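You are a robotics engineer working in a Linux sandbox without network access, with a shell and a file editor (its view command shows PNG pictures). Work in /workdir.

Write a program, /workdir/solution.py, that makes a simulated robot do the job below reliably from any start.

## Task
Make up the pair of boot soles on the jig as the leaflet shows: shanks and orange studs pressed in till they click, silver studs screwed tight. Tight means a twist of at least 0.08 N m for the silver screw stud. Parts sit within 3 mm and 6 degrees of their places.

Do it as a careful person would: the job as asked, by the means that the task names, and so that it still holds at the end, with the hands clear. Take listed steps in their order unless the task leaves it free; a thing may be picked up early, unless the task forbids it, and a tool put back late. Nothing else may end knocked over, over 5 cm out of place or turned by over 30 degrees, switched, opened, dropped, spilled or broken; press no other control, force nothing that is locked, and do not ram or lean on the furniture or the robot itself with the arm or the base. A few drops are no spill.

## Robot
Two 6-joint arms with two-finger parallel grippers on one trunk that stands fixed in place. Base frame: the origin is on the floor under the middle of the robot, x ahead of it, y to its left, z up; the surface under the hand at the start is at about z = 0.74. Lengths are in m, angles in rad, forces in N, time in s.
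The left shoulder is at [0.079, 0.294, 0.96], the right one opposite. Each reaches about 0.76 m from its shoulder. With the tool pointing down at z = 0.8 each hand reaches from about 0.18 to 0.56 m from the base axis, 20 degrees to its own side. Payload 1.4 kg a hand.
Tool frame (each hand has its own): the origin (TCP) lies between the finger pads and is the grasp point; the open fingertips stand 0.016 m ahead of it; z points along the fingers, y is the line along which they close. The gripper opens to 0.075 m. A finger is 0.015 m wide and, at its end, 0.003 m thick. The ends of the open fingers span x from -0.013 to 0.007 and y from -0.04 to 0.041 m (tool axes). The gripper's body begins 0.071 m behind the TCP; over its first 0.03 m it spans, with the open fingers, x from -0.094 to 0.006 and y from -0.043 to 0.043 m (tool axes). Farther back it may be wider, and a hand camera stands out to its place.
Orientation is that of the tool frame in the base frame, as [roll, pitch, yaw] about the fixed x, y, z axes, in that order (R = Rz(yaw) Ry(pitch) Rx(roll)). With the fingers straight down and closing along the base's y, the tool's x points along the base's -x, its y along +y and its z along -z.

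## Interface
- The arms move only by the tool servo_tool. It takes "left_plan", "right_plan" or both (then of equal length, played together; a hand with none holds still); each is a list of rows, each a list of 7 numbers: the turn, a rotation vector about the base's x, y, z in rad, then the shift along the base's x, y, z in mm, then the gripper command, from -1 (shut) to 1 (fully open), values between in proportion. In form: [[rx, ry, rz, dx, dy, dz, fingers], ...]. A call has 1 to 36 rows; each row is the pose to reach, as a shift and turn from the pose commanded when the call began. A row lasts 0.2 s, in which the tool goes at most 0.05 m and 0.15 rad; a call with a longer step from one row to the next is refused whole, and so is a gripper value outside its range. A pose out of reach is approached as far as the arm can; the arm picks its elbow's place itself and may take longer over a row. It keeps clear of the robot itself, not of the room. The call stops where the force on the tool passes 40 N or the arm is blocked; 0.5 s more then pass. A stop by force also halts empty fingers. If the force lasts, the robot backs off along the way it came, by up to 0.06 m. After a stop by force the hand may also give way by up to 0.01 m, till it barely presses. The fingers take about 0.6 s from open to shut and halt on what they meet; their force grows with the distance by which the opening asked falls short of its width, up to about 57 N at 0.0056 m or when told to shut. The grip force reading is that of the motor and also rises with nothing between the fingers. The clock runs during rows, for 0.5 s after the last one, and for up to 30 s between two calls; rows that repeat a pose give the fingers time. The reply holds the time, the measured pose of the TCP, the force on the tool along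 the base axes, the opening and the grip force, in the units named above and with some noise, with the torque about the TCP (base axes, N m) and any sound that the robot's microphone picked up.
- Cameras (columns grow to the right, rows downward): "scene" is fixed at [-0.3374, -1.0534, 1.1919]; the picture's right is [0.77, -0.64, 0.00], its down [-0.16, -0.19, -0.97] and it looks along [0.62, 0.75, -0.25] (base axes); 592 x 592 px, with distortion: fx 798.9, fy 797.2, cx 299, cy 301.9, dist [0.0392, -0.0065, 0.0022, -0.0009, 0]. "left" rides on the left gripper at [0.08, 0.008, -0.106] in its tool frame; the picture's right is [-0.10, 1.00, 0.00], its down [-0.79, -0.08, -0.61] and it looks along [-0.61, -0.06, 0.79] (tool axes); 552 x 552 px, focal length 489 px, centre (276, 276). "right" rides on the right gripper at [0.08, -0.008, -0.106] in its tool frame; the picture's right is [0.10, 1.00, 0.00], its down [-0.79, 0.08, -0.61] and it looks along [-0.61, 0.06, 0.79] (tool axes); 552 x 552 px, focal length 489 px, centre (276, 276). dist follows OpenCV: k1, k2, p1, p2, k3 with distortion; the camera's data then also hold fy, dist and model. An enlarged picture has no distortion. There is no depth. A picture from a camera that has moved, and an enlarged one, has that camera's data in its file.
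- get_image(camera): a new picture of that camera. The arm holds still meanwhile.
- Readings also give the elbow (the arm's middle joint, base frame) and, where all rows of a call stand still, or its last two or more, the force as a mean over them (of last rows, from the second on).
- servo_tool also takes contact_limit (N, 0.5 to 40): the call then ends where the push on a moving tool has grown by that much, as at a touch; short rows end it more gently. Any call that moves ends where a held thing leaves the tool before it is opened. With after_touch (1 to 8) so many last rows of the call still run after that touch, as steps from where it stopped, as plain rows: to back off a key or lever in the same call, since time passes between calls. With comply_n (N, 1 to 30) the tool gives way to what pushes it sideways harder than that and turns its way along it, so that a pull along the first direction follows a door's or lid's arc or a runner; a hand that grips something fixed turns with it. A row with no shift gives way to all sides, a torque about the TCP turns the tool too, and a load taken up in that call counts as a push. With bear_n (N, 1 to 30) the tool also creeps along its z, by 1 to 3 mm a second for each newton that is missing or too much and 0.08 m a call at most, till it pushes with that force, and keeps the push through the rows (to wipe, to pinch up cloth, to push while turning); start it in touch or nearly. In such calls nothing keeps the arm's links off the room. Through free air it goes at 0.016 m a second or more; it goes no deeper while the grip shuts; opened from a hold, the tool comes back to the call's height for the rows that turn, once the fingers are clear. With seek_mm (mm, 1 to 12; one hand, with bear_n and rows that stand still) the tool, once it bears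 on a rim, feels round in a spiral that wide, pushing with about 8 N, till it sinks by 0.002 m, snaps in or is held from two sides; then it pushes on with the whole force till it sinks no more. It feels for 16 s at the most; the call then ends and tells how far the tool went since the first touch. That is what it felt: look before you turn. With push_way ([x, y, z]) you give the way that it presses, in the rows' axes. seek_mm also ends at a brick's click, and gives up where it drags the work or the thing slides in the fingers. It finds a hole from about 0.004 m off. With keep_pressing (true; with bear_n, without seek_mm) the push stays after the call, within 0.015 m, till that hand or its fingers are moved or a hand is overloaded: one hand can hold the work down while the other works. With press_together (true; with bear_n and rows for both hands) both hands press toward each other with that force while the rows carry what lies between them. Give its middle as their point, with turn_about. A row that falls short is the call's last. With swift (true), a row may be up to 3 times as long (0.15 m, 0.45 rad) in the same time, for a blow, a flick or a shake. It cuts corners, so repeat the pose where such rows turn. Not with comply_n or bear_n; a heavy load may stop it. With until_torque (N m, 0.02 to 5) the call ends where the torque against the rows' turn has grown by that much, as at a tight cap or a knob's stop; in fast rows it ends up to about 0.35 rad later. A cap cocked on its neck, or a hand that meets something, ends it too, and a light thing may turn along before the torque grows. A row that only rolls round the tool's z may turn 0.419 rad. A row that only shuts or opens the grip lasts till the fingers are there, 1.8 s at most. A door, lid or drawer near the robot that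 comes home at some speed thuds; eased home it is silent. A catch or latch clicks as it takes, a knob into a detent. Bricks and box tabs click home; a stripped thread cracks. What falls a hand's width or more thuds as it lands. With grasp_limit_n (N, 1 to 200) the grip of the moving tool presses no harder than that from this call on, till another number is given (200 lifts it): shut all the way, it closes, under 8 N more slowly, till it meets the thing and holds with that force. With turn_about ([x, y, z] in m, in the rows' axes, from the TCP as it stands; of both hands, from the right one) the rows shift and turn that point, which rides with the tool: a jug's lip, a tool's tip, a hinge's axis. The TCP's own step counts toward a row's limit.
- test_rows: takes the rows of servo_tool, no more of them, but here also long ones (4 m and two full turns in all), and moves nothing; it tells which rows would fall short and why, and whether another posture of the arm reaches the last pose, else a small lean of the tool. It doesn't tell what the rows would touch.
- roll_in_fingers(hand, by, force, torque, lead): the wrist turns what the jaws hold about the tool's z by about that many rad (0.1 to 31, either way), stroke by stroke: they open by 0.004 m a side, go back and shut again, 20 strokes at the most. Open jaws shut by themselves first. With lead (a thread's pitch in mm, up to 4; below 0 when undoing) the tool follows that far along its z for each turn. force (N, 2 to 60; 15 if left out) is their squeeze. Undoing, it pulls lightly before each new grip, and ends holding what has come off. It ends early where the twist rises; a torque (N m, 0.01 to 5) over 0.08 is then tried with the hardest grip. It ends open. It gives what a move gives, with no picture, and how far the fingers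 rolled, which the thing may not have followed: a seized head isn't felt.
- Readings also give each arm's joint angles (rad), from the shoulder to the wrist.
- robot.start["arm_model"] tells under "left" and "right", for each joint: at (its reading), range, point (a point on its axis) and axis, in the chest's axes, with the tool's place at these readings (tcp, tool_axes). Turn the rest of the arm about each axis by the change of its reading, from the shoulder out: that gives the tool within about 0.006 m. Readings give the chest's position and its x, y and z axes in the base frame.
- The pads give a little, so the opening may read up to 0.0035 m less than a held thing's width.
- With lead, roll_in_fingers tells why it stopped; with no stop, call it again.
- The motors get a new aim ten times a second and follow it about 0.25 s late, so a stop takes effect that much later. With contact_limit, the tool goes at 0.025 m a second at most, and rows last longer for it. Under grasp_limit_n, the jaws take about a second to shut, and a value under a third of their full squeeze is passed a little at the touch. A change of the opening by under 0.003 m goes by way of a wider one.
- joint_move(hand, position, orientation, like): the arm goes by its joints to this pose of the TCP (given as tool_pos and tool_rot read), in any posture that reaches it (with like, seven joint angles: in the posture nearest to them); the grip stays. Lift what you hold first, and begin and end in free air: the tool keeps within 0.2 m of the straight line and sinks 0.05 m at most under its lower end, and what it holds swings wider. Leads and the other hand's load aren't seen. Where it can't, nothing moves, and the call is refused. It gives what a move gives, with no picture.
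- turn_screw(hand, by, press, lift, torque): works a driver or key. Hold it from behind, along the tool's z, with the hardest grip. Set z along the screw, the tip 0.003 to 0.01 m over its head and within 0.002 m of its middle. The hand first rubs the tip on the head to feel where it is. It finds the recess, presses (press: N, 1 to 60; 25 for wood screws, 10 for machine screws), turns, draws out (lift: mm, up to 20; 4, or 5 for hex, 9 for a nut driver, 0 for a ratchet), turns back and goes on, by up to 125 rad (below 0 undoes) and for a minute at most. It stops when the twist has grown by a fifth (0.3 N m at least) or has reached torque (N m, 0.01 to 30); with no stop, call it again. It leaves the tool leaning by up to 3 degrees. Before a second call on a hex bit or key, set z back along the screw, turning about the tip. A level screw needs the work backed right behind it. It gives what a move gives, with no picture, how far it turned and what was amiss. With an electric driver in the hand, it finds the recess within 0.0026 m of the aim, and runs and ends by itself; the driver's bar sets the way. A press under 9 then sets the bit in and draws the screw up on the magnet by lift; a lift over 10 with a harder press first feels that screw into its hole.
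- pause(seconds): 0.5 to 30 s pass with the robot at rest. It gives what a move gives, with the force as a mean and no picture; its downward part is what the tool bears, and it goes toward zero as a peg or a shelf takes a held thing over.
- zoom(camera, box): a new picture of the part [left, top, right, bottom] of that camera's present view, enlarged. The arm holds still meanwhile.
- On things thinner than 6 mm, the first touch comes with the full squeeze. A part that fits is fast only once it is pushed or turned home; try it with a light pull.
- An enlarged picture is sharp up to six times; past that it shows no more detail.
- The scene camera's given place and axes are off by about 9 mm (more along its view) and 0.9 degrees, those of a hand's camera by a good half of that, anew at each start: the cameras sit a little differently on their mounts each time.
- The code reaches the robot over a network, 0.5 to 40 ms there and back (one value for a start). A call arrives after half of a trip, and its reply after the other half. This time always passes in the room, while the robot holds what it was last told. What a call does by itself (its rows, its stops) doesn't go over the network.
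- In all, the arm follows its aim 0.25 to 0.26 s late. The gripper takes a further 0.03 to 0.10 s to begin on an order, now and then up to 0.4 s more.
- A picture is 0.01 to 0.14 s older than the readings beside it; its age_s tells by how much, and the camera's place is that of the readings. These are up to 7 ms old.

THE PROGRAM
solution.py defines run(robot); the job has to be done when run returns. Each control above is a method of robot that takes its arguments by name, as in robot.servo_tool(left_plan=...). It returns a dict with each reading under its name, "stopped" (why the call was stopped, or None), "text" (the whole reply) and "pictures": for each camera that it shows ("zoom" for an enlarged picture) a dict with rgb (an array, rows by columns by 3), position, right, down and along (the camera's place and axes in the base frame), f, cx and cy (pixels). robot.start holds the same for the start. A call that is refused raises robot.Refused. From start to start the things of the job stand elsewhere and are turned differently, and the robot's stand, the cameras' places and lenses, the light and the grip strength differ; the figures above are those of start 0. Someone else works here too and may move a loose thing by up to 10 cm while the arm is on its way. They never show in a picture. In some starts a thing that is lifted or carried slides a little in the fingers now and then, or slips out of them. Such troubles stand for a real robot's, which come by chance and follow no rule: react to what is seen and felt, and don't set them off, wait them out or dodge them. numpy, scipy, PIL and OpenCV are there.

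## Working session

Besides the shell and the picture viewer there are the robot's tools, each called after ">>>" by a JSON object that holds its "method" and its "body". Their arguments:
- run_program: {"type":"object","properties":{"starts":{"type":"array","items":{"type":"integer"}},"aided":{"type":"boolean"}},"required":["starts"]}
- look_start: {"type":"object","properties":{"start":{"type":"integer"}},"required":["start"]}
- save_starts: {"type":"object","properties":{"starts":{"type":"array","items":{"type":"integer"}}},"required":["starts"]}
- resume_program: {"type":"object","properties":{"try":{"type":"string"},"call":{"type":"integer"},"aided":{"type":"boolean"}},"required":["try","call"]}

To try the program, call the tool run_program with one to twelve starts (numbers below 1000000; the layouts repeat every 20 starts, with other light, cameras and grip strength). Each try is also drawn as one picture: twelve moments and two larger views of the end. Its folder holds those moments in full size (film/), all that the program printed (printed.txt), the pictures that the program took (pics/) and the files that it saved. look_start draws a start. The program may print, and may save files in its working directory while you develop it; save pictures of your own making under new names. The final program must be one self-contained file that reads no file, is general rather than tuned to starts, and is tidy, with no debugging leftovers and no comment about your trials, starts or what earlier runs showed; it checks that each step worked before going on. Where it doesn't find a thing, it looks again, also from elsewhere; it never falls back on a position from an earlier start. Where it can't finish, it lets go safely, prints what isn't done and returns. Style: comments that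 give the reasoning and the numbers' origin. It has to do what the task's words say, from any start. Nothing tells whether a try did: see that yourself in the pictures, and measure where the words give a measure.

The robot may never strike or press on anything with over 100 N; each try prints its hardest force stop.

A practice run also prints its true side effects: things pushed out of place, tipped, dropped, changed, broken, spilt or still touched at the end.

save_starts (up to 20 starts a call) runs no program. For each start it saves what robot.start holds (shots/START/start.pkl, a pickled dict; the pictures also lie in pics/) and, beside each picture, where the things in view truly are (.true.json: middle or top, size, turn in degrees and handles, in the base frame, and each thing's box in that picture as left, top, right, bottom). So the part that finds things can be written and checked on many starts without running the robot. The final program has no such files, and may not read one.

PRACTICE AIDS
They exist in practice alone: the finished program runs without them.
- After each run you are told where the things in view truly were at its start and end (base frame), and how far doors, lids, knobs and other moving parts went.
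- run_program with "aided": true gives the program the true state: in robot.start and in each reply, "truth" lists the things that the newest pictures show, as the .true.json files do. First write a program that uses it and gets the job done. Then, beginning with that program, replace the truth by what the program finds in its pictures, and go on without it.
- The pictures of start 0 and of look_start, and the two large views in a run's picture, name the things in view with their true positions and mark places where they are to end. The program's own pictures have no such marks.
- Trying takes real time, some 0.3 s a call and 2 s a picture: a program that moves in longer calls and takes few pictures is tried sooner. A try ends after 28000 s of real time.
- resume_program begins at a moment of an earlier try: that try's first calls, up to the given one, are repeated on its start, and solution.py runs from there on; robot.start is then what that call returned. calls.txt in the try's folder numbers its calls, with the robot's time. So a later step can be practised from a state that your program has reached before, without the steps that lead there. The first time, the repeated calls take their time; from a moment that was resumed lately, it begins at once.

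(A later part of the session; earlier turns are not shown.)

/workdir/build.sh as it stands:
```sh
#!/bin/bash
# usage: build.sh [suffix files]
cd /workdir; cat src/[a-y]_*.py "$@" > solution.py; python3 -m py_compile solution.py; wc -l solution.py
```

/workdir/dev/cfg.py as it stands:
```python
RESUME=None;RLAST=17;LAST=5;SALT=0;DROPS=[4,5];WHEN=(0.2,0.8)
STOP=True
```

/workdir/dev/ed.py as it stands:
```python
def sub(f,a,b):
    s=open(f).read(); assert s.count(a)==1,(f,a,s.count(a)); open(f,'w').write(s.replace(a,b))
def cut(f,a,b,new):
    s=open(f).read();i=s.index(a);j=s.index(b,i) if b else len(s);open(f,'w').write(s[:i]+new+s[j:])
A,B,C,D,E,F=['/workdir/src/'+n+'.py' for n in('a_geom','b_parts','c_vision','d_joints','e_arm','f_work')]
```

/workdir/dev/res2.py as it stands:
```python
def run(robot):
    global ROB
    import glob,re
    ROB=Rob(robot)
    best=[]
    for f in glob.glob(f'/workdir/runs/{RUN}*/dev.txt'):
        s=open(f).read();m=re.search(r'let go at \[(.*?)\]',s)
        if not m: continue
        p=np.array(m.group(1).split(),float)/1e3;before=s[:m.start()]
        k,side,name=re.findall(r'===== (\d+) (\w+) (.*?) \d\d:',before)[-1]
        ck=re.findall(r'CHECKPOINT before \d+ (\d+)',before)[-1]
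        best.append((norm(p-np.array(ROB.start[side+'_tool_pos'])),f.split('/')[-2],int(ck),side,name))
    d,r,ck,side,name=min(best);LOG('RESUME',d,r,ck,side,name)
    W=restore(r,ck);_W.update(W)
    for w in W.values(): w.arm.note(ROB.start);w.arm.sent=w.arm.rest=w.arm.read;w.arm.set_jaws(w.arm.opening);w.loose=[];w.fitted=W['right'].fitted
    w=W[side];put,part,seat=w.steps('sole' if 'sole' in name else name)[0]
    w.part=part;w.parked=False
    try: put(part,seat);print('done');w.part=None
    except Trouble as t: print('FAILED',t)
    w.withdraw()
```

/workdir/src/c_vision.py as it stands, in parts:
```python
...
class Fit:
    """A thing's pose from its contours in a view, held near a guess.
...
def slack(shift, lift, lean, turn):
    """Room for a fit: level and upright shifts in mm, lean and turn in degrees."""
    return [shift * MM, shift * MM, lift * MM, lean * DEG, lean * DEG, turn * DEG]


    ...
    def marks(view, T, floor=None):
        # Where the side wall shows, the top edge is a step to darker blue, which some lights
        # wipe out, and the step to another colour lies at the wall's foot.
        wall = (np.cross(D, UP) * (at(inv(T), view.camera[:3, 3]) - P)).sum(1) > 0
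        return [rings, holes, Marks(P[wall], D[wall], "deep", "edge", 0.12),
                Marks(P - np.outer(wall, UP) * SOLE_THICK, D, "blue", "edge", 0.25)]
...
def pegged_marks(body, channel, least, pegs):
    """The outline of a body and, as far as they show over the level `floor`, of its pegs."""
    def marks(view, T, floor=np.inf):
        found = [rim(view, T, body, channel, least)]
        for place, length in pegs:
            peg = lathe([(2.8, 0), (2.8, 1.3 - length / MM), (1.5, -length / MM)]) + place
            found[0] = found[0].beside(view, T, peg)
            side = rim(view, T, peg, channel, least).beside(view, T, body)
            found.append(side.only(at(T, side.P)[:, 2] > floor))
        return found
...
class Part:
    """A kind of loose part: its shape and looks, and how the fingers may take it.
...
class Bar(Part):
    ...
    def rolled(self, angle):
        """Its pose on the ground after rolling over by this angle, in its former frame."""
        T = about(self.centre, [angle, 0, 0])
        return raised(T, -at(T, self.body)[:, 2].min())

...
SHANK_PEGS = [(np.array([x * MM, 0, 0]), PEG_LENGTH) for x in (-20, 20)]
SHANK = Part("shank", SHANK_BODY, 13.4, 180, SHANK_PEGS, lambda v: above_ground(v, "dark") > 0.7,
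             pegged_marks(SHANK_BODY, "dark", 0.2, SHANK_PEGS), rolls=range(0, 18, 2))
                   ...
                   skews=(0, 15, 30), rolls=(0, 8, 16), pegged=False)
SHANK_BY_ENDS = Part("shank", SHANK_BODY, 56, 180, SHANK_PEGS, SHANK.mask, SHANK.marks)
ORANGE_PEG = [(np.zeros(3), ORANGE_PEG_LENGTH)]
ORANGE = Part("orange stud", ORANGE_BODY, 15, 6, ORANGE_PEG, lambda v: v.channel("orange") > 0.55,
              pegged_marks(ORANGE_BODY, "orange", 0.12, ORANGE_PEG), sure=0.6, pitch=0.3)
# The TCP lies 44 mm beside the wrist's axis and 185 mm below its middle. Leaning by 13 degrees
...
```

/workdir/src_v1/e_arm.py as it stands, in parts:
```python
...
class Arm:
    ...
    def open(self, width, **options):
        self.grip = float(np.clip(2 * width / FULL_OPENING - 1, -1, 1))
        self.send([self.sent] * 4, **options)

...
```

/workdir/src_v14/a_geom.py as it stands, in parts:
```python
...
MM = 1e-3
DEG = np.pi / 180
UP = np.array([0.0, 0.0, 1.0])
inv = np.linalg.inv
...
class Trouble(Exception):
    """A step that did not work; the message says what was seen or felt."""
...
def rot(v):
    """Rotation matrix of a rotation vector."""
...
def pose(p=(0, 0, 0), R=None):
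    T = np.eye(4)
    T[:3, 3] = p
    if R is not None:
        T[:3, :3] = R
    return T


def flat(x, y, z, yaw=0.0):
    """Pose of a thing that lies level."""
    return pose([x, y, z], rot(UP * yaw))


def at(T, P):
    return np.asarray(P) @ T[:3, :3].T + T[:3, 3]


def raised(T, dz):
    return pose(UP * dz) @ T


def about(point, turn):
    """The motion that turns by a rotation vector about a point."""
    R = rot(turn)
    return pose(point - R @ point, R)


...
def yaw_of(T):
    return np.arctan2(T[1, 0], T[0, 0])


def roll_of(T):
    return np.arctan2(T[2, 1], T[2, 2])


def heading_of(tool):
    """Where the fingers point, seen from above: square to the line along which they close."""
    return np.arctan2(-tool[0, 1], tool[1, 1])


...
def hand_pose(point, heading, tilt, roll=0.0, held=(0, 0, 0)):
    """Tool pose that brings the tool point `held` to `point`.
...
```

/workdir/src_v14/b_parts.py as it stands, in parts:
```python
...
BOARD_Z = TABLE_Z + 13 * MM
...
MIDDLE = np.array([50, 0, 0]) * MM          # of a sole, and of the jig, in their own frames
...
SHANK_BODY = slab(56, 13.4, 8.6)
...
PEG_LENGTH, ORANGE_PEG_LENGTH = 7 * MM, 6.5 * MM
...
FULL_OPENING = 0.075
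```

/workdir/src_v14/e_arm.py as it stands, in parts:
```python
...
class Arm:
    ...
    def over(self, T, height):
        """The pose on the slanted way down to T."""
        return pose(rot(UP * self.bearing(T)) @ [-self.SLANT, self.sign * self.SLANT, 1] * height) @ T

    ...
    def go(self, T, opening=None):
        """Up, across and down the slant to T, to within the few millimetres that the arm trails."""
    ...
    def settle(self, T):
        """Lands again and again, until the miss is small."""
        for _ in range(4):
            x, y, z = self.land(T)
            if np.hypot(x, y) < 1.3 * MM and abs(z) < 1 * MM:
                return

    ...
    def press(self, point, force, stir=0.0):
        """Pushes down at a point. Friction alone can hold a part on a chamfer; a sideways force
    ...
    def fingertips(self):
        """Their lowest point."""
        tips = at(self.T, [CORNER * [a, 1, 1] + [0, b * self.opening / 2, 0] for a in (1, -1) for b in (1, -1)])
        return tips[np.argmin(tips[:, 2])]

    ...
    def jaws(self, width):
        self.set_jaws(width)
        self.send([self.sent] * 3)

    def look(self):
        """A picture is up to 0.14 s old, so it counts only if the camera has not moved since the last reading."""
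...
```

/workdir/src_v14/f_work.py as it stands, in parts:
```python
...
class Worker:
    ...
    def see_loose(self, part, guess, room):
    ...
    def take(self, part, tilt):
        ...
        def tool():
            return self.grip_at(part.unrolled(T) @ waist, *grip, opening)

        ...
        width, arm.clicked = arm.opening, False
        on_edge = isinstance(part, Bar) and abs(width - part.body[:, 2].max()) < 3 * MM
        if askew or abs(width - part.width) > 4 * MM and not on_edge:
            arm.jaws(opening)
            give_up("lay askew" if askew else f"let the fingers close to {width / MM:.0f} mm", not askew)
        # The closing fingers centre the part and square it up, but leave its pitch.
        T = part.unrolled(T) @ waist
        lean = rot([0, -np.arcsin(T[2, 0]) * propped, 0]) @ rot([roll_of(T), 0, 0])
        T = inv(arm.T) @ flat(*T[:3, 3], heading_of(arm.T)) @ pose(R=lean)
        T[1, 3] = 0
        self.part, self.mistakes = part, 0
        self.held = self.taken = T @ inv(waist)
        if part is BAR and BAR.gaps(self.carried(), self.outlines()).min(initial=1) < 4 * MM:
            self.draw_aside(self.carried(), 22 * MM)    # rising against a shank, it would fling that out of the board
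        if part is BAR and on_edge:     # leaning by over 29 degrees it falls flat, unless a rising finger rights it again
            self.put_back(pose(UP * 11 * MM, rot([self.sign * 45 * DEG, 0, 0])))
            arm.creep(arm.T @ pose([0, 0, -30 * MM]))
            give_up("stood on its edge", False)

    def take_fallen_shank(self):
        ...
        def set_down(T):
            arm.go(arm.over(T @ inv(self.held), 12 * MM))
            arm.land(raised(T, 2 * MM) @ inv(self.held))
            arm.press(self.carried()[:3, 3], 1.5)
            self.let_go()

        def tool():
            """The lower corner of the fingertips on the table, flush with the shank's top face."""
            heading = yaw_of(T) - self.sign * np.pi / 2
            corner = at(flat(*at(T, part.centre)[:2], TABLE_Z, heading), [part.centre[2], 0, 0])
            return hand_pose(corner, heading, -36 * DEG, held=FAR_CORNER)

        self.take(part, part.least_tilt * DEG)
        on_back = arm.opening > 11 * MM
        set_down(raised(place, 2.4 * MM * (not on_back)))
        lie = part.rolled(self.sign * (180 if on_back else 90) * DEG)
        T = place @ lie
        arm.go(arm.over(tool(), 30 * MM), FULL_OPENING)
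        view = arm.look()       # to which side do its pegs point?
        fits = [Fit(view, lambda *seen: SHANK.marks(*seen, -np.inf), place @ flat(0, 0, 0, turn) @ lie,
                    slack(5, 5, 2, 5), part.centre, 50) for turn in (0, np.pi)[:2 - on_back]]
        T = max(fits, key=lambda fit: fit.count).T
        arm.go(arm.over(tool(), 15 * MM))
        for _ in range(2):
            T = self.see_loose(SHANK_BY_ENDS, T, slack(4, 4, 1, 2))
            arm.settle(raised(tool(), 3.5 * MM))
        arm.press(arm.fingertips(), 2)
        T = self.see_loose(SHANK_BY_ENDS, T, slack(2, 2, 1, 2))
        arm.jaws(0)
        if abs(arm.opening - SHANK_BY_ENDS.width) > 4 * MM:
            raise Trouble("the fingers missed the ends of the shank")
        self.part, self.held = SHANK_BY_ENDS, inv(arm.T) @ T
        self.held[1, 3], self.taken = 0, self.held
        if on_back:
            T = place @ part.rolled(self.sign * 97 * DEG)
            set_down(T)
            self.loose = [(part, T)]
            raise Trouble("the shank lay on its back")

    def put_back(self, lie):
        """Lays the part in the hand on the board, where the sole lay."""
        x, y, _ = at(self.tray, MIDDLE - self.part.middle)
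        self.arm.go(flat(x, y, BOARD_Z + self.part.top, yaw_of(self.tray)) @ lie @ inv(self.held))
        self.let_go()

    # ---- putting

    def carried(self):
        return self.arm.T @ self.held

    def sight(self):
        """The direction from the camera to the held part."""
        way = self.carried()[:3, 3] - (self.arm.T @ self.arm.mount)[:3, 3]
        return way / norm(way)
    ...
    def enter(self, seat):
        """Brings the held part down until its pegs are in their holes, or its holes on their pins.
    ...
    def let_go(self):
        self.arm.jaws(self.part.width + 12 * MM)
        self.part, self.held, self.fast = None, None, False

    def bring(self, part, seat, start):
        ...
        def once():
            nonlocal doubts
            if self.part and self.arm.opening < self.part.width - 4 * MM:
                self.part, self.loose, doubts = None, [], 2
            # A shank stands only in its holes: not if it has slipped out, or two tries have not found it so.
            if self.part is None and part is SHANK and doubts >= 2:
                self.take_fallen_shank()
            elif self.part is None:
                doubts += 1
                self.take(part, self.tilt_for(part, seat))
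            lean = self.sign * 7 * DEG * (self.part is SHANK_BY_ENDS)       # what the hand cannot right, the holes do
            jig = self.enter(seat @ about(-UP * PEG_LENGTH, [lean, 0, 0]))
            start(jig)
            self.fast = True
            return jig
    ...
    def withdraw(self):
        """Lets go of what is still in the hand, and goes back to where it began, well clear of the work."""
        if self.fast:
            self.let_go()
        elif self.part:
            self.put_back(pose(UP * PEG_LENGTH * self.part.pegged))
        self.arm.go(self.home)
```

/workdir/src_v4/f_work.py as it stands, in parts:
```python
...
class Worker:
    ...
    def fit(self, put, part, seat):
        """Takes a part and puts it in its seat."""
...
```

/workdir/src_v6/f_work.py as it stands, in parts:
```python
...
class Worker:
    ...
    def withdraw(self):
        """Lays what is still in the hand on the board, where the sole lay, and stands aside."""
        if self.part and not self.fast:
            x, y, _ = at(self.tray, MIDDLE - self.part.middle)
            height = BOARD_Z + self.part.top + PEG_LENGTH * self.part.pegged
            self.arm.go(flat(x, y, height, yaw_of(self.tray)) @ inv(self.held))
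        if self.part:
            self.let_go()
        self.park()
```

```bash
cd /workdir; python3 - <<'E'
exec(open('dev/ed.py').read())
sub(C,'''SHANK_BY_ENDS = Part("shank", SHANK_BODY, 56, 180, SHANK_PEGS, SHANK.mask, SHANK.marks)
''','''SHANK_BY_ENDS = Part("shank", SHANK_BODY, 56, 180, SHANK_PEGS, SHANK.mask, SHANK.marks)
# On the table its shadow is nearly as dark as itself, but keeps the wood's colour.
LAID_SHANK = Part("shank", SHANK_BODY, 56, 180, [], SHANK.mask, pegged_marks(SHANK_BODY, "blue", 0.2, SHANK_PEGS))
''')
cut(F,'''        self.take(part, part.least_tilt * DEG)
        on_back''','''    # ---- putting''','''        self.take(part, part.least_tilt * DEG)
        on_back = arm.opening > 11 * MM
        set_down(raised(place, 2.4 * MM * (not on_back)))
        lies = [flat(0, 0, 0, turn * DEG) @ part.rolled(self.sign * roll * DEG)
                for turn, roll in [(0, 90), (180, 90), (0, 180)][:2 + on_back]]
        T = place @ lies[-1 if on_back else 0]
        arm.go(arm.over(tool(), 30 * MM), FULL_OPENING)
        view = arm.look()       # which way do its pegs point?
        fits = [Fit(view, lambda *seen: LAID_SHANK.marks(*seen, -np.inf), place @ lie, slack(5, 2, 2, 5),
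                    part.centre, 50) for lie in lies]
        T = max(fits, key=lambda fit: fit.count).T
        arm.go(arm.over(tool(), 15 * MM))
        for _ in range(2):
            T = self.see_loose(LAID_SHANK, T, slack(4, 2, 1, 2))
            arm.settle(raised(tool(), 3.5 * MM))
        arm.press(arm.fingertips(), 2)
        T = self.see_loose(LAID_SHANK, T, slack(2, 1, 1, 2))
        arm.jaws(0)
        if abs(arm.opening - SHANK_BY_ENDS.width) > 4 * MM:
            raise Trouble("the fingers missed the ends of the shank")
        self.hold(SHANK_BY_ENDS, T)
        if abs(roll_of(T)) > 135 * DEG:
            T = place @ part.rolled(self.sign * 97 * DEG)
            set_down(T)
            self.loose = [(part, T)]
            raise Trouble("the shank lay on its back")

    def hold(self, part, T):
        """Notes that the fingers have closed on a part at this pose, and centred it."""
        held = inv(self.arm.T) @ T @ part.waist
        held[1, 3] = 0
        self.part, self.mistakes, self.source = part, 0, self.arm.T
        self.held = self.taken = held @ inv(part.waist)

''')
E
grep -n "put_back\|self.taken" src/*.py
```

```text
src/f_work.py:30:        self.taken = None                   # that pose as it was when the fingers closed
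src/f_work.py:277:        self.held = self.taken = T @ inv(waist)
src/f_work.py:281:            self.put_back(pose(UP * 11 * MM, rot([self.sign * 45 * DEG, 0, 0])))
src/f_work.py:336:        self.held = self.taken = held @ inv(part.waist)
src/f_work.py:357:        drift = gap(self.held, self.taken)
src/f_work.py:359:            unmoved = measure(arm.T @ self.taken, 1.2, part.pitch, 4)
src/f_work.py:361:                self.held, self.felt, fit = self.taken, False, unmoved
src/f_work.py:632:            self.put_back(pose(UP * PEG_LENGTH * self.part.pegged))
```

```bash
cd /workdir; python3 - <<'E'
exec(open('dev/ed.py').read())
cut(F,'''    def hold(self, part, T):''','''    # ---- putting''','''    def hold(self, part, T, waist=np.eye(4)):
        """Notes that the fingers have closed on a part whose waist is at T, and have centred it."""
        T = inv(self.arm.T) @ T
        T[1, 3] = 0
        self.part, self.mistakes, self.source = part, 0, self.arm.T
        self.held = self.taken = T @ inv(waist)

''')
sub(F,'''        T = inv(arm.T) @ flat(*T[:3, 3], heading_of(arm.T)) @ pose(R=lean)
        T[1, 3] = 0
        self.part, self.mistakes = part, 0
        self.held = self.taken = T @ inv(waist)
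''','''        self.hold(part, flat(*T[:3, 3], heading_of(arm.T)) @ pose(R=lean), waist)
''')
sub(F,'''            self.put_back(pose(UP * 11 * MM, rot([self.sign * 45 * DEG, 0, 0])))
''','''            free = flat(*at(self.tray, MIDDLE)[:2], BOARD_Z + 11 * MM, yaw_of(self.tray))       # where the sole lay
            arm.go(free @ pose(R=rot([self.sign * 45 * DEG, 0, 0])) @ inv(self.held))
            self.let_go()
''')
sub(F,'''        self.taken = None                   # that pose as it was when the fingers closed
''','''        self.taken = self.source = None     # that pose, and the tool's, as they were when the fingers closed
''')
sub(F,'''        if self.fast:
            self.let_go()
        elif self.part:
            self.put_back(pose(UP * PEG_LENGTH * self.part.pegged))
''','''        if self.part and not self.fast:
            self.arm.go(raised(self.source, 2 * MM))
        if self.part:
            self.let_go()
''')
sub(F,'''        """Lets go of what is still in the hand, and goes back to where it began, well clear of the work."""''','''        """Lets go of what is in the hand, if loose where it was taken, and goes back to where it began."""''')
sub(F,'''            lean = self.sign * 7 * DEG * (self.part is SHANK_BY_ENDS)       # what the hand cannot right, the holes do
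''','''            lean = 0
            if self.part is SHANK_BY_ENDS:      # what the hand cannot right, the holes do
                lean = roll_of(hand_pose(np.zeros(3), -self.sign * np.pi / 2, 46 * DEG) @ self.held)
''')
sub(F,'''            jig = self.enter(seat @ about(-UP * PEG_LENGTH, [lean, 0, 0]))''','''            jig = self.enter(seat @ about(-UP * PEG_LENGTH, [lean, 0, 0]))''')
E
sed -n 45,75p dev/harness.py; cat dev/ck.py
echo 'RESUME=None;RLAST=17;LAST=17;SALT=0;RUN="052"' > dev/cfg.py; ./build.sh dev/harness.py dev/cfg.py dev/real.py dev/plan.py dev/res2.py; cat dev/real.py dev/plan.py | head -60
```

```text
_look0=Arm.look
def _look(self,*a,**k):
    v=_look0(self,*a,**k)
    _pk.dump(dict(pic=v.picture,camera=v.camera,T=self.T,q=self.q,opening=self.opening,side=self.side,truth=ROB.truth),open('v%03d.pkl'%ROB.pics,'wb'))
    return v
Arm.look=_look
_PARTS={p.name:p for p in [BAR,SHANK,FALLEN_SHANK,ORANGE,SILVER,*SOLES.values()]}
def checkpoint(name,W):
    class P(_pk.Pickler):
        def persistent_id(s,o): return 'rob' if o is ROB else o.name if isinstance(o,Part) else None
    st={k:({a:b for a,b in vars(w).items() if a not in('arm',)},{a:b for a,b in vars(w.arm).items() if a not in('joints','reply')},vars(w.arm.joints)) for k,w in W.items()}
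    P(open(f'ck_{ROB.n}.pkl','wb')).dump(st);LOG('CHECKPOINT',name,ROB.n)
def restore(run,n):
    import glob
    class U(_pk.Unpickler):
        def persistent_load(s,i): return ROB if i=='rob' else _PARTS[i]
    out={}
    for k,(w,a,j) in U(open(glob.glob(f'/workdir/runs/{run}*/ck_{n}.pkl')[0],'rb')).load().items():
        W=Worker.__new__(Worker);W.__dict__.update(w)
        W.arm=Arm.__new__(Arm);W.arm.__dict__.update(a);W.arm.joints=Joints.__new__(Joints);W.arm.joints.__dict__.update(j);out[k]=W
    return out
_miss0=Worker.misses
def _miss(self,seat):
    m=_miss0(self,seat);R=rot(UP*self.arm.bearing(seat));LOG('   MISS',self.part.name,(m@R*1e3).round(1).tolist(),'lean',rotvec(self.carried()[:3,:3]@seat[:3,:3].T)/DEG,'held',self.held[:3,3]*1e3,'tilt %.1f'%(180-lean_of(self.arm.T)/DEG));return m
Worker.misses=_miss
_creep0=Arm.creep
_land0=Arm.land
def _land(self,T):
    m=_land0(self,T);R=rot(UP*self.bearing(self.T));e=gap(T,self.T)
    LOG('   LAND lead',self.lead[:3]@R*1e3,self.lead[3:]/DEG,'off',e[:3]@R*1e3,e[3:]/DEG);return m
_press0=Arm.press
import pickle as _pk
_PARTS={p.name:p for p in [BAR,SHANK,FALLEN_SHANK,ORANGE,SILVER,*SOLES.values()]}
def restore(run,n=None):
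    class U(_pk.Unpickler):
        def persistent_load(s,i): return None if i=='rob' else _PARTS[i]
    out={};fs=sorted(glob.glob(f'/workdir/runs/{run}*/ck_{n or "*"}.pkl'),key=lambda f:int(f.split('ck_')[1][:-4]))
    for k,(w,a,j) in U(open(fs[0],'rb')).load().items():
        W=Worker.__new__(Worker);W.__dict__.update(w)
        W.arm=Arm.__new__(Arm);W.arm.__dict__.update(a);W.arm.joints=Joints.__new__(Joints);W.arm.joints.__dict__.update(j);out[k]=W
    return out
1789 solution.py
_W={};_init0=Worker.__init__
def _init(self,robot,side,fitted): _init0(self,robot,side,fitted);_W[side]=self
Worker.__init__=_init
class _Stop(Exception): pass
def _wrap(name):
    f=getattr(Worker,name)
    def _g(self,part,seat):
        k=len(self.fitted)+1
        checkpoint('before %d'%k,_W)
        if k>LAST: raise _Stop
        LOG('=====',k,self.side,part.name,_tm.strftime('%H:%M:%S'));return f(self,part,seat)
    setattr(Worker,name,_g)
for _n in('lay','press_in','screw_in'): _wrap(_n)
_survey0=Worker.survey
def _survey(w):
    _survey0(w);LOG('errors',w.arm.errors/DEG,'mount',w.arm.mount[:3,3]*1e3,'jig',w.jig[:3,3]*1e3,rotvec(w.jig[:3,:3])/DEG)
Worker.survey=_survey
_run0=run
def run(robot):
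    global ROB
    ROB=Rob(robot)
    try: _run0(ROB)
    except _Stop: pass
_plan0=Worker.plan_grip
def _plan(self,part,T,tilt):
    out=_plan0(self,part,T,tilt);LOG('   PLAN',part.name,'turn %.0f shift %.0f'%(out[0]/DEG,out[1]/MM),np.array(out[2])/DEG);return out
Worker.plan_grip=_plan
```

>>> {"method": "resume_program", "body": {"try": "052_start41", "call": 149}}

```text
start 41: the program ran to its end; ended at 566 s after 161 calls; force stops 0; side effects: none; picture: runs/053_start41/film.png
truly, at the start (base frame, m): left boot sole middle [0.567, 0.364, 0.757], turned -86.0 degrees; right boot sole middle [0.543, -0.435, 0.757], turned -88.0 degrees; yellow clamp bar middle [0.643, -0.317, 0.758], turned -90.0 degrees; black shank middle [0.62, 0.24, 0.754], turned 6.0 degrees; orange stud middle [0.527, 0.206, 0.756], turned -84.0 degrees; orange stud middle [0.523, 0.256, 0.756], turned -84.0 degrees; orange stud middle [0.572, 0.211, 0.756], turned -84.0 degrees; orange stud middle [0.567, 0.26, 0.756], turned -84.0 degrees; silver screw stud middle [0.483, 0.202, 0.757], turned -84.0 degrees; silver screw stud middle [0.478, 0.251, 0.757], turned -84.0 degrees; black shank middle [0.583, -0.307, 0.754], turned 0.0 degrees; orange stud middle [0.488, -0.282, 0.756], turned -90.0 degrees; orange stud middle [0.488, -0.332, 0.756], turned -90.0 degrees; orange stud middle [0.533, -0.282, 0.756], turned -90.0 degrees; orange stud middle [0.533, -0.332, 0.756], turned -90.0 degrees; silver screw stud middle [0.443, -0.282, 0.757], turned -90.0 degrees
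truly, at the end (base frame, m): left boot sole middle [0.567, 0.069, 0.756], turned -90.0 degrees; right boot sole middle [0.566, -0.039, 0.756], turned -90.0 degrees; yellow clamp bar middle [0.51, 0.015, 0.766], turned 90.0 degrees; black shank middle [0.561, 0.072, 0.762], turned -89.0 degrees; orange stud middle [0.527, 0.206, 0.756], turned -84.0 degrees; orange stud middle [0.523, 0.256, 0.756], turned -84.0 degrees; orange stud middle [0.572, 0.211, 0.756], turned -84.0 degrees; orange stud middle [0.567, 0.26, 0.756], turned -84.0 degrees; silver screw stud middle [0.483, 0.202, 0.757], turned -84.0 degrees; silver screw stud middle [0.478, 0.251, 0.757], turned -84.0 degrees; black shank middle [0.56, -0.042, 0.762], turned 90.0 degrees; orange stud middle [0.488, -0.282, 0.756], turned -90.0 degrees; orange stud middle [0.488, -0.332, 0.756], turned -90.0 degrees; orange stud middle [0.533, -0.282, 0.756], turned -90.0 degrees; orange stud middle [0.533, -0.332, 0.756], turned -90.0 degrees; silver screw stud middle [0.443, -0.282, 0.757], turned -90.0 degrees
Trying again: the fallen shank is no longer where it was seen.
Trying again: the shank lay on its back.
Trying again: the shank did not find its place.
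done
```

>>> {"method": "resume_program", "body": {"try": "052_start48", "call": 145}}

```text
start 48: the program ran to its end; ended at 405 s after 76 calls; force stops 0; side effects: none; picture: runs/054_start48/film.png
truly, at the start (base frame, m): left boot sole middle [0.556, 0.37, 0.757], turned -86.0 degrees; right boot sole middle [0.567, -0.428, 0.757], turned -88.0 degrees; yellow clamp bar middle [0.667, -0.31, 0.758], turned -90.0 degrees; black shank middle [0.61, 0.247, 0.754], turned 6.0 degrees; orange stud middle [0.519, 0.212, 0.756], turned -84.0 degrees; orange stud middle [0.513, 0.262, 0.756], turned -84.0 degrees; orange stud middle [0.563, 0.217, 0.756], turned -84.0 degrees; orange stud middle [0.558, 0.267, 0.756], turned -84.0 degrees; silver screw stud middle [0.474, 0.207, 0.757], turned -84.0 degrees; silver screw stud middle [0.468, 0.257, 0.757], turned -84.0 degrees; black shank middle [0.607, -0.3, 0.754], turned 0.0 degrees; orange stud middle [0.512, -0.275, 0.756], turned -90.0 degrees; orange stud middle [0.512, -0.325, 0.756], turned -90.0 degrees; orange stud middle [0.557, -0.275, 0.756], turned -90.0 degrees; orange stud middle [0.557, -0.325, 0.756], turned -90.0 degrees; silver screw stud middle [0.467, -0.275, 0.757], turned -90.0 degrees
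truly, at the end (base frame, m): left boot sole middle [0.566, 0.069, 0.756], turned -90.0 degrees; right boot sole middle [0.567, -0.039, 0.756], turned -90.0 degrees; yellow clamp bar middle [0.51, 0.015, 0.766], turned 90.0 degrees; black shank middle [0.56, 0.072, 0.762], turned 90.0 degrees; silver screw stud middle [0.474, 0.207, 0.757], turned -84.0 degrees; silver screw stud middle [0.468, 0.257, 0.757], turned -84.0 degrees; black shank middle [0.561, -0.042, 0.762], turned -90.0 degrees; orange stud middle [0.512, -0.275, 0.756], turned -90.0 degrees; orange stud middle [0.512, -0.325, 0.756], turned -90.0 degrees; orange stud middle [0.557, -0.275, 0.756], turned -90.0 degrees; orange stud middle [0.557, -0.325, 0.756], turned -90.0 degrees; silver screw stud middle [0.467, -0.275, 0.757], turned -90.0 degrees; silver screw stud middle [0.467, -0.325, 0.757], turned -90.0 degrees; right sole board middle [0.567, -0.37, 0.746], turned -90.0 degrees; left sole board middle [0.563, 0.312, 0.746], turned -84.0 degrees; sole jig middle [0.567, 0.015, 0.758], turned -90.0 degrees
Trying again: the shank lay on its back.
done
```

```bash
cd /workdir; grep -n "MISS\|PRINT\|heard\|snap" runs/053_start41/dev.txt | cut -c1-190 | tail -50
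```

```text
127:PRINT Trying again: the fallen shank is no longer where it was seen.
277:PRINT Trying again: the shank lay on its back.
350:   MISS shank [[-0.8, 5.2, 8.0], [-0.9, 5.5, 6.5]] lean [1.0 2.2 0.5] held [-1.8 0.8 23.6] tilt 50.4
365:   MISS shank [[2.0, -0.1, 7.0], [2.0, -0.1, 7.2]] lean [1.5 -0.2 0.1] held [-1.0 1.0 22.6] tilt 51.6
388:   MISS shank [[1.1, 0.3, 7.1], [1.1, 0.2, 7.1]] lean [-0.1 -0.0 -0.2] held [-0.8 0.9 22.7] tilt 54.5
423:   MISS shank [[3.8, -1.0, 7.1], [3.8, -1.0, 7.1]] lean [1.1 -0.1 0.1] held [-0.9 1.0 22.7] tilt 54.0
446:   MISS shank [[1.3, 3.7, 6.8], [1.3, 3.8, 6.8]] lean [-0.2 -0.0 0.0] held [-0.7 1.0 22.8] tilt 53.8
467:   MISS shank [[3.2, -4.2, 7.1], [3.1, -4.1, 7.2]] lean [1.2 -0.1 0.2] held [-0.8 0.9 22.7] tilt 54.1
488:   MISS shank [[1.6, 0.7, 7.0], [1.7, 0.5, 6.7]] lean [-1.0 0.5 -0.3] held [-0.6 1.1 22.8] tilt 53.8
501:   MISS shank [[1.0, 0.9, 6.9], [1.1, 0.7, 6.8]] lean [1.8 0.1 -0.2] held [-0.9 1.0 22.6] tilt 52.2
502:PRINT Trying again: the shank did not find its place.
532:   MISS shank [[-2.9, 4.2, 6.3], [-3.0, 4.4, 6.0]] lean [0.8 0.4 0.3] held [-0.7 0.9 22.8] tilt 49.4
555:   MISS shank [[-0.5, 0.1, 3.5], [-0.5, 0.2, 3.2]] lean [0.3 0.5 0.2] held [0.8 1.4 20.5] tilt 49.6
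566:   MISS shank [[0.0, -1.2, 3.5], [-0.0, -1.0, 3.1]] lean [8.9 0.4 0.7] held [0.8 1.4 20.5] tilt 49.5
572:#159 t=558.6  left press<push<push_on_top  (4, array([-11.4, 6.8, -22.7])) -> [559.5 69.7 790.0] F [-0.8, -0.4, 4.0] M [-0.02, 0.02, 0.03] w 0.0 28.7  {'heard': 'snap'} 1.7s
573:   TEXT ['heard: snap']
577:PRINT done
```

```bash
cd /workdir; rm -rf src_v15; cp -r src src_v15; printf 'RESUME=None;RLAST=17;LAST=2;SALT=0;DROPS=[1,2];WHEN=(0.2,0.85)\nSTOP=False\n' > dev/cfg.py; ./build.sh dev/harness.py dev/cfg.py dev/real.py dev/plan.py dev/drop.py
```

```text
1795 solution.py
```

>>> {"method": "run_program", "body": {"starts": [50,51,52,53,54,55,56,57]}}

```text
start 50: the program ran to its end; ended at 183 s after 99 calls; force stops 0; side effects: none; picture: runs/055_start50/film.png
truly, at the start (base frame, m): left boot sole middle [0.565, 0.368, 0.757], turned -89.0 degrees; right boot sole middle [0.552, -0.439, 0.757], turned -86.0 degrees; yellow clamp bar middle [0.649, -0.318, 0.758], turned -88.0 degrees; black shank middle [0.611, 0.241, 0.754], turned 3.0 degrees; orange stud middle [0.517, 0.212, 0.756], turned -87.0 degrees; orange stud middle [0.515, 0.262, 0.756], turned -87.0 degrees; orange stud middle [0.562, 0.214, 0.756], turned -87.0 degrees; orange stud middle [0.56, 0.264, 0.756], turned -87.0 degrees; silver screw stud middle [0.472, 0.21, 0.757], turned -87.0 degrees; silver screw stud middle [0.47, 0.26, 0.757], turned -87.0 degrees; black shank middle [0.588, -0.31, 0.754], turned 2.0 degrees; orange stud middle [0.493, -0.287, 0.756], turned -88.0 degrees; orange stud middle [0.494, -0.337, 0.756], turned -88.0 degrees; orange stud middle [0.538, -0.286, 0.756], turned -88.0 degrees; orange stud middle [0.539,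 -0.336, 0.756], turned -88.0 degrees; silver screw stud middle [0.448, -0.289, 0.757], turned -88.0 degrees
truly, at the end (base frame, m): left boot sole middle [0.567, 0.069, 0.756], turned -90.0 degrees; right boot sole middle [0.566, -0.039, 0.756], turned -90.0 degrees; yellow clamp bar middle [0.649, -0.318, 0.758], turned -88.0 degrees; black shank middle [0.611, 0.241, 0.754], turned 3.0 degrees; orange stud middle [0.517, 0.212, 0.756], turned -87.0 degrees; orange stud middle [0.515, 0.262, 0.756], turned -87.0 degrees; orange stud middle [0.562, 0.214, 0.756], turned -87.0 degrees; orange stud middle [0.56, 0.264, 0.756], turned -87.0 degrees; silver screw stud middle [0.472, 0.21, 0.757], turned -87.0 degrees; silver screw stud middle [0.47, 0.26, 0.757], turned -87.0 degrees; black shank middle [0.588, -0.31, 0.754], turned 2.0 degrees; orange stud middle [0.493, -0.287, 0.756], turned -88.0 degrees; orange stud middle [0.494, -0.337, 0.756], turned -88.0 degrees; orange stud middle [0.538, -0.286, 0.756], turned -88.0 degrees; orange stud middle [0.539, -0.336, 0.756], turned -88.0 degrees; silver screw stud middle [0.448, -0.289, 0.757], turned -88.0 degrees
TEST: let go at [550.5 -153.1 825.1]
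Trying again: the right arm was stopped: the held thing left the tool.

start 51: the program ran to its end; ended at 162 s after 87 calls; force stops 0; side effects: none; picture: runs/055_start51/film.png
truly, at the start (base frame, m): left boot sole middle [0.572, 0.345, 0.757], turned -89.0 degrees; right boot sole middle [0.567, -0.428, 0.757], turned -88.0 degrees; yellow clamp bar middle [0.667, -0.31, 0.758], turned -90.0 degrees; black shank middle [0.619, 0.22, 0.754], turned 3.0 degrees; orange stud middle [0.526, 0.189, 0.756], turned -87.0 degrees; orange stud middle [0.523, 0.239, 0.756], turned -87.0 degrees; orange stud middle [0.571, 0.192, 0.756], turned -87.0 degrees; orange stud middle [0.568, 0.242, 0.756], turned -87.0 degrees; silver screw stud middle [0.481, 0.187, 0.757], turned -87.0 degrees; silver screw stud middle [0.478, 0.237, 0.757], turned -87.0 degrees; black shank middle [0.607, -0.3, 0.754], turned 0.0 degrees; orange stud middle [0.512, -0.275, 0.756], turned -90.0 degrees; orange stud middle [0.512, -0.325, 0.756], turned -90.0 degrees; orange stud middle [0.557, -0.275, 0.756], turned -90.0 degrees; orange stud middle [0.557, -0.325, 0.756], turned -90.0 degrees; silver screw stud middle [0.467, -0.275, 0.757], turned -90.0 degrees
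truly, at the end (base frame, m): left boot sole middle [0.567, 0.069, 0.756], turned -90.0 degrees; right boot sole middle [0.566, -0.039, 0.756], turned -90.0 degrees; yellow clamp bar middle [0.667, -0.31, 0.758], turned -90.0 degrees; black shank middle [0.607, -0.3, 0.754], turned 0.0 degrees; orange stud middle [0.512, -0.275, 0.756], turned -90.0 degrees; orange stud middle [0.512, -0.325, 0.756], turned -90.0 degrees; orange stud middle [0.557, -0.275, 0.756], turned -90.0 degrees; orange stud middle [0.557, -0.325, 0.756], turned -90.0 degrees; silver screw stud middle [0.467, -0.275, 0.757], turned -90.0 degrees; silver screw stud middle [0.467, -0.325, 0.757], turned -90.0 degrees; right sole board middle [0.567, -0.37, 0.746], turned -90.0 degrees; left sole board middle [0.575, 0.287, 0.746], turned -87.0 degrees; sole jig middle [0.567, 0.015, 0.758], turned -90.0 degrees
TEST: let go at [565.8 -384.7 822.7]
Trying again: the right arm was stopped: the held thing left the tool.

start 52: the program ran to its end; ended at 160 s after 89 calls; force stops 0; side effects: none; picture: runs/055_start52/film.png
truly, at the start (base frame, m): left boot sole middle [0.565, 0.347, 0.757], turned -91.0 degrees; right boot sole middle [0.55, -0.436, 0.757], turned -92.0 degrees; yellow clamp bar middle [0.659, -0.326, 0.758], turned -94.0 degrees; black shank middle [0.608, 0.22, 0.754], turned 1.0 degrees; orange stud middle [0.513, 0.193, 0.756], turned -89.0 degrees; orange stud middle [0.512, 0.243, 0.756], turned -89.0 degrees; orange stud middle [0.558, 0.194, 0.756], turned -89.0 degrees; orange stud middle [0.557, 0.244, 0.756], turned -89.0 degrees; silver screw stud middle [0.468, 0.193, 0.757], turned -89.0 degrees; silver screw stud middle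 [0.467, 0.242, 0.757], turned -89.0 degrees; black shank middle [0.6, -0.311, 0.754], turned -4.0 degrees; orange stud middle [0.507, -0.279, 0.756], turned -94.0 degrees; orange stud middle [0.503, -0.329, 0.756], turned -94.0 degrees; orange stud middle [0.552, -0.283, 0.756], turned -94.0 degrees; orange stud middle [0.548, -0.333, 0.756], turned -94.0 degrees; silver screw stud middle [0.462, -0.276, 0.757], turned -94.0 degrees
truly, at the end (base frame, m): left boot sole middle [0.567, 0.069, 0.756], turned -90.0 degrees; right boot sole middle [0.567, -0.039, 0.756], turned -90.0 degrees; yellow clamp bar middle [0.659, -0.326, 0.758], turned -94.0 degrees; black shank middle [0.608, 0.22, 0.754], turned 1.0 degrees; orange stud middle [0.513, 0.193, 0.756], turned -89.0 degrees; orange stud middle [0.512, 0.243, 0.756], turned -89.0 degrees; orange stud middle [0.558, 0.194, 0.756], turned -89.0 degrees; orange stud middle [0.557, 0.244, 0.756], turned -89.0 degrees; silver screw stud middle [0.468, 0.193, 0.757], turned -89.0 degrees; silver screw stud middle [0.467, 0.242, 0.757], turned -89.0 degrees; black shank middle [0.6, -0.311, 0.754], turned -4.0 degrees; orange stud middle [0.507, -0.279, 0.756], turned -94.0 degrees; orange stud middle [0.503, -0.329, 0.756], turned -94.0 degrees; orange stud middle [0.552, -0.283, 0.756], turned -94.0 degrees; orange stud middle [0.548, -0.333, 0.756], turned -94.0 degrees; silver screw stud middle [0.462, -0.276, 0.757], turned -94.0 degrees
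TEST: let go at [570.9 -312.8 827.5]
Trying again: the right arm was stopped: the held thing left the tool.

start 53: the program ran to its end; ended at 429 s after 293 calls; force stops 0; side effects: none; picture: runs/055_start53/film.png
truly, at the start (base frame, m): left boot sole middle [0.567, 0.358, 0.757], turned -88.0 degrees; right boot sole middle [0.547, -0.44, 0.757], turned -94.0 degrees; yellow clamp bar middle [0.658, -0.333, 0.758], turned -96.0 degrees; black shank middle [0.616, 0.233, 0.754], turned 4.0 degrees; orange stud middle [0.523, 0.202, 0.756], turned -86.0 degrees; orange stud middle [0.519, 0.252, 0.756], turned -86.0 degrees; orange stud middle [0.568, 0.205, 0.756], turned -86.0 degrees; orange stud middle [0.564, 0.255, 0.756], turned -86.0 degrees; silver screw stud middle [0.478, 0.199, 0.757], turned -86.0 degrees; silver screw stud middle [0.475, 0.249, 0.757], turned -86.0 degrees; black shank middle [0.6, -0.317, 0.754], turned -6.0 degrees; orange stud middle [0.507, -0.283, 0.756], turned -96.0 degrees; orange stud middle [0.503, -0.333, 0.756], turned -96.0 degrees; orange stud middle [0.552, -0.287, 0.756], turned -96.0 degrees; orange stud middle [0.547, -0.337, 0.756], turned -96.0 degrees; silver screw stud middle [0.463, -0.278, 0.757], turned -96.0 degrees
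truly, at the end (base frame, m): left boot sole middle [0.567, 0.068, 0.756], turned -90.0 degrees; right boot sole middle [0.567, -0.039, 0.756], turned -90.0 degrees; yellow clamp bar middle [0.658, -0.333, 0.758], turned -96.0 degrees; black shank middle [0.616, 0.233, 0.754], turned 4.0 degrees; orange stud middle [0.523, 0.202, 0.756], turned -86.0 degrees; orange stud middle [0.519, 0.252, 0.756], turned -86.0 degrees; orange stud middle [0.568, 0.205, 0.756], turned -86.0 degrees; orange stud middle [0.564, 0.255, 0.756], turned -86.0 degrees; silver screw stud middle [0.478, 0.199, 0.757], turned -86.0 degrees; silver screw stud middle [0.475, 0.249, 0.757], turned -86.0 degrees; black shank middle [0.6, -0.317, 0.754], turned -6.0 degrees; orange stud middle [0.507, -0.283, 0.756], turned -96.0 degrees; orange stud middle [0.503, -0.333, 0.756], turned -96.0 degrees; orange stud middle [0.552, -0.287, 0.756], turned -96.0 degrees; orange stud middle [0.547, -0.337, 0.756], turned -96.0 degrees; silver screw stud middle [0.463, -0.278, 0.757], turned -96.0 degrees
TEST: let go at [535.8 -54.4 829.1]
Trying again: the right arm was stopped: the held thing left the tool.
Trying again: the right sole sticks on its pins.
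Trying again: the right sole sticks on its pins.
Trying again: the right sole sticks on its pins.
Trying again: the right sole sticks on its pins.
Trying again: the right sole sticks on its pins.
Trying again: the right sole sticks on its pins.
Trying again: the right sole sticks on its pins.
Trying again: the right sole sticks on its pins.
Trying again: the right sole sticks on its pins.
Trying again: the right sole sticks on its pins.

start 54: the program ran to its end; ended at 242 s after 144 calls; force stops 0; side effects: none; picture: runs/055_start54/film.png
truly, at the start (base frame, m): left boot sole middle [0.575, 0.344, 0.757], turned -94.0 degrees; right boot sole middle [0.555, -0.442, 0.757], turned -90.0 degrees; yellow clamp bar middle [0.66, -0.328, 0.758], turned -92.0 degrees; black shank middle [0.611, 0.215, 0.754], turned -2.0 degrees; orange stud middle [0.515, 0.192, 0.756], turned -92.0 degrees; orange stud middle [0.517, 0.242, 0.756], turned -92.0 degrees; orange stud middle [0.56, 0.191, 0.756], turned -92.0 degrees; orange stud middle [0.561, 0.241, 0.756], turned -92.0 degrees; silver screw stud middle [0.47, 0.194, 0.757], turned -92.0 degrees; silver screw stud middle [0.472, 0.244, 0.757], turned -92.0 degrees; black shank middle [0.601, -0.316, 0.754], turned -2.0 degrees; orange stud middle [0.507, -0.287, 0.756], turned -92.0 degrees; orange stud middle [0.505, -0.337, 0.756], turned -92.0 degrees; orange stud middle [0.552, -0.289, 0.756], turned -92.0 degrees; orange stud middle [0.55, -0.339, 0.756], turned -92.0 degrees; silver screw stud middle [0.462, -0.285, 0.757], turned -92.0 degrees
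truly, at the end (base frame, m): left boot sole middle [0.567, 0.069, 0.756], turned -90.0 degrees; right boot sole middle [0.567, -0.039, 0.756], turned -90.0 degrees; yellow clamp bar middle [0.66, -0.328, 0.758], turned -92.0 degrees; black shank middle [0.611, 0.215, 0.754], turned -2.0 degrees; orange stud middle [0.515, 0.192, 0.756], turned -92.0 degrees; orange stud middle [0.517, 0.242, 0.756], turned -92.0 degrees; orange stud middle [0.56, 0.191, 0.756], turned -92.0 degrees; orange stud middle [0.561, 0.241, 0.756], turned -92.0 degrees; silver screw stud middle [0.47, 0.194, 0.757], turned -92.0 degrees; silver screw stud middle [0.472, 0.244, 0.757], turned -92.0 degrees; black shank middle [0.601, -0.316, 0.754], turned -2.0 degrees; orange stud middle [0.507, -0.287, 0.756], turned -92.0 degrees; orange stud middle [0.505, -0.337, 0.756], turned -92.0 degrees; orange stud middle [0.552, -0.289, 0.756], turned -92.0 degrees; orange stud middle [0.55, -0.339, 0.756], turned -92.0 degrees; silver screw stud middle [0.462, -0.285, 0.757], turned -92.0 degrees
TEST: let go at [535.4 92.2 829.5]
Trying again: the left arm was stopped: the held thing left the tool.
Trying again: the left sole sticks on its pins.
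Trying again: the left sole sticks on its pins.

start 55: the program ran to its end; ended at 165 s after 89 calls; force stops 0; side effects: none; picture: runs/055_start55/film.png
truly, at the start (base frame, m): left boot sole middle [0.567, 0.343, 0.757], turned -92.0 degrees; right boot sole middle [0.546, -0.436, 0.757], turned -91.0 degrees; yellow clamp bar middle [0.652, -0.323, 0.758], turned -93.0 degrees; black shank middle [0.607, 0.215, 0.754], turned 0.0 degrees; orange stud middle [0.512, 0.19, 0.756], turned -90.0 degrees; orange stud middle [0.512, 0.24, 0.756], turned -90.0 degrees; orange stud middle [0.557, 0.19, 0.756], turned -90.0 degrees; orange stud middle [0.557, 0.24, 0.756], turned -90.0 degrees; silver screw stud middle [0.467, 0.19, 0.757], turned -90.0 degrees; silver screw stud middle [0.467, 0.24, 0.757], turned -90.0 degrees; black shank middle [0.592, -0.31, 0.754], turned -3.0 degrees; orange stud middle [0.498, -0.28, 0.756], turned -93.0 degrees; orange stud middle [0.496, -0.33, 0.756], turned -93.0 degrees; orange stud middle [0.543, -0.282, 0.756], turned -93.0 degrees; orange stud middle [0.541, -0.332, 0.756], turned -93.0 degrees; silver screw stud middle [0.453, -0.278, 0.757], turned -93.0 degrees
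truly, at the end (base frame, m): left boot sole middle [0.567, 0.068, 0.756], turned -90.0 degrees; right boot sole middle [0.567, -0.039, 0.756], turned -90.0 degrees; yellow clamp bar middle [0.652, -0.323, 0.758], turned -93.0 degrees; black shank middle [0.607, 0.215, 0.754], turned 0.0 degrees; orange stud middle [0.512, 0.19, 0.756], turned -90.0 degrees; orange stud middle [0.512, 0.24, 0.756], turned -90.0 degrees; orange stud middle [0.557, 0.19, 0.756], turned -90.0 degrees; orange stud middle [0.557, 0.24, 0.756], turned -90.0 degrees; silver screw stud middle [0.467, 0.19, 0.757], turned -90.0 degrees; silver screw stud middle [0.467, 0.24, 0.757], turned -90.0 degrees; black shank middle [0.592, -0.31, 0.754], turned -3.0 degrees; orange stud middle [0.498, -0.28, 0.756], turned -93.0 degrees; orange stud middle [0.496, -0.33, 0.756], turned -93.0 degrees; orange stud middle [0.543, -0.282, 0.756], turned -93.0 degrees; orange stud middle [0.541, -0.332, 0.756], turned -93.0 degrees; silver screw stud middle [0.453, -0.278, 0.757], turned -93.0 degrees
TEST: let go at [517.6 -441.7 817.7]
Trying again: the right arm was stopped: the held thing left the tool.

start 56: the program ran to its end; ended at 199 s after 109 calls; force stops 0; side effects: none; picture: runs/055_start56/film.png
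truly, at the start (base frame, m): left boot sole middle [0.58, 0.346, 0.757], turned -96.0 degrees; right boot sole middle [0.558, -0.44, 0.757], turned -85.0 degrees; yellow clamp bar middle [0.652, -0.317, 0.758], turned -87.0 degrees; black shank middle [0.611, 0.216, 0.754], turned -4.0 degrees; orange stud middle [0.515, 0.197, 0.756], turned -94.0 degrees; orange stud middle [0.518, 0.247, 0.756], turned -94.0 degrees; orange stud middle [0.56, 0.194, 0.756], turned -94.0 degrees; orange stud middle [0.563, 0.244, 0.756], turned -94.0 degrees; silver screw stud middle [0.47, 0.2, 0.757], turned -94.0 degrees; silver screw stud middle [0.473, 0.25, 0.757], turned -94.0 degrees; black shank middle [0.591, -0.31, 0.754], turned 3.0 degrees; orange stud middle [0.495, -0.29, 0.756], turned -87.0 degrees; orange stud middle [0.498, -0.34, 0.756], turned -87.0 degrees; orange stud middle [0.54, -0.288, 0.756], turned -87.0 degrees; orange stud middle [0.543, -0.337, 0.756], turned -87.0 degrees; silver screw stud middle [0.45, -0.292, 0.757], turned -87.0 degrees
truly, at the end (base frame, m): left boot sole middle [0.567, 0.069, 0.756], turned -90.0 degrees; right boot sole middle [0.567, -0.039, 0.756], turned -90.0 degrees; yellow clamp bar middle [0.652, -0.317, 0.758], turned -87.0 degrees; black shank middle [0.611, 0.216, 0.754], turned -4.0 degrees; black shank middle [0.591, -0.31, 0.754], turned 3.0 degrees; orange stud middle [0.495, -0.29, 0.756], turned -87.0 degrees; orange stud middle [0.498, -0.34, 0.756], turned -87.0 degrees; orange stud middle [0.54, -0.288, 0.756], turned -87.0 degrees; orange stud middle [0.543, -0.337, 0.756], turned -87.0 degrees; silver screw stud middle [0.45, -0.292, 0.757], turned -87.0 degrees; silver screw stud middle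 [0.453, -0.342, 0.757], turned -87.0 degrees; right sole board middle [0.555, -0.382, 0.746], turned -87.0 degrees; left sole board middle [0.576, 0.288, 0.746], turned -94.0 degrees; sole jig middle [0.567, 0.015, 0.758], turned -90.0 degrees
TEST: let go at [550.2 75.8 817.2]
Trying again: the left arm was stopped: the held thing left the tool.

start 57: the program ran to its end; ended at 157 s after 85 calls; force stops 0; side effects: none; picture: runs/055_start57/film.png
truly, at the start (base frame, m): left boot sole middle [0.565, 0.375, 0.757], turned -84.0 degrees; right boot sole middle [0.581, -0.43, 0.757], turned -79.0 degrees; yellow clamp bar middle [0.662, -0.298, 0.758], turned -81.0 degrees; black shank middle [0.622, 0.253, 0.754], turned 8.0 degrees; orange stud middle [0.532, 0.215, 0.756], turned -82.0 degrees; orange stud middle [0.525, 0.265, 0.756], turned -82.0 degrees; orange stud middle [0.576, 0.222, 0.756], turned -82.0 degrees; orange stud middle [0.569, 0.271, 0.756], turned -82.0 degrees; silver screw stud middle [0.487, 0.209, 0.757], turned -82.0 degrees; silver screw stud middle [0.48, 0.259, 0.757], turned -82.0 degrees; black shank middle [0.601, -0.298, 0.754], turned 9.0 degrees; orange stud middle [0.504, -0.287, 0.756], turned -81.0 degrees; orange stud middle [0.511, -0.337, 0.756], turned -81.0 degrees; orange stud middle [0.548, -0.28, 0.756], turned -81.0 degrees; orange stud middle [0.556, -0.33, 0.756], turned -81.0 degrees; silver screw stud middle [0.459, -0.294, 0.757], turned -81.0 degrees
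truly, at the end (base frame, m): left boot sole middle [0.567, 0.069, 0.756], turned -90.0 degrees; right boot sole middle [0.567, -0.039, 0.756], turned -90.0 degrees; yellow clamp bar middle [0.662, -0.298, 0.758], turned -81.0 degrees; black shank middle [0.622, 0.253, 0.754], turned 8.0 degrees; orange stud middle [0.532, 0.215, 0.756], turned -82.0 degrees; orange stud middle [0.525, 0.265, 0.756], turned -82.0 degrees; orange stud middle [0.576, 0.222, 0.756], turned -82.0 degrees; orange stud middle [0.569, 0.271, 0.756], turned -82.0 degrees; silver screw stud middle [0.487, 0.209, 0.757], turned -82.0 degrees; silver screw stud middle [0.48, 0.258, 0.757], turned -82.0 degrees; black shank middle [0.601, -0.298, 0.754], turned 9.0 degrees; orange stud middle [0.504, -0.287, 0.756], turned -81.0 degrees; orange stud middle [0.511, -0.337, 0.756], turned -81.0 degrees; orange stud middle [0.548, -0.28, 0.756], turned -81.0 degrees; orange stud middle [0.556, -0.33, 0.756], turned -81.0 degrees; silver screw stud middle [0.459, -0.294, 0.757], turned -81.0 degrees
TEST: let go at [545.9 282.5 825.9]
Trying again: the left arm was stopped: the held thing left the tool.
```

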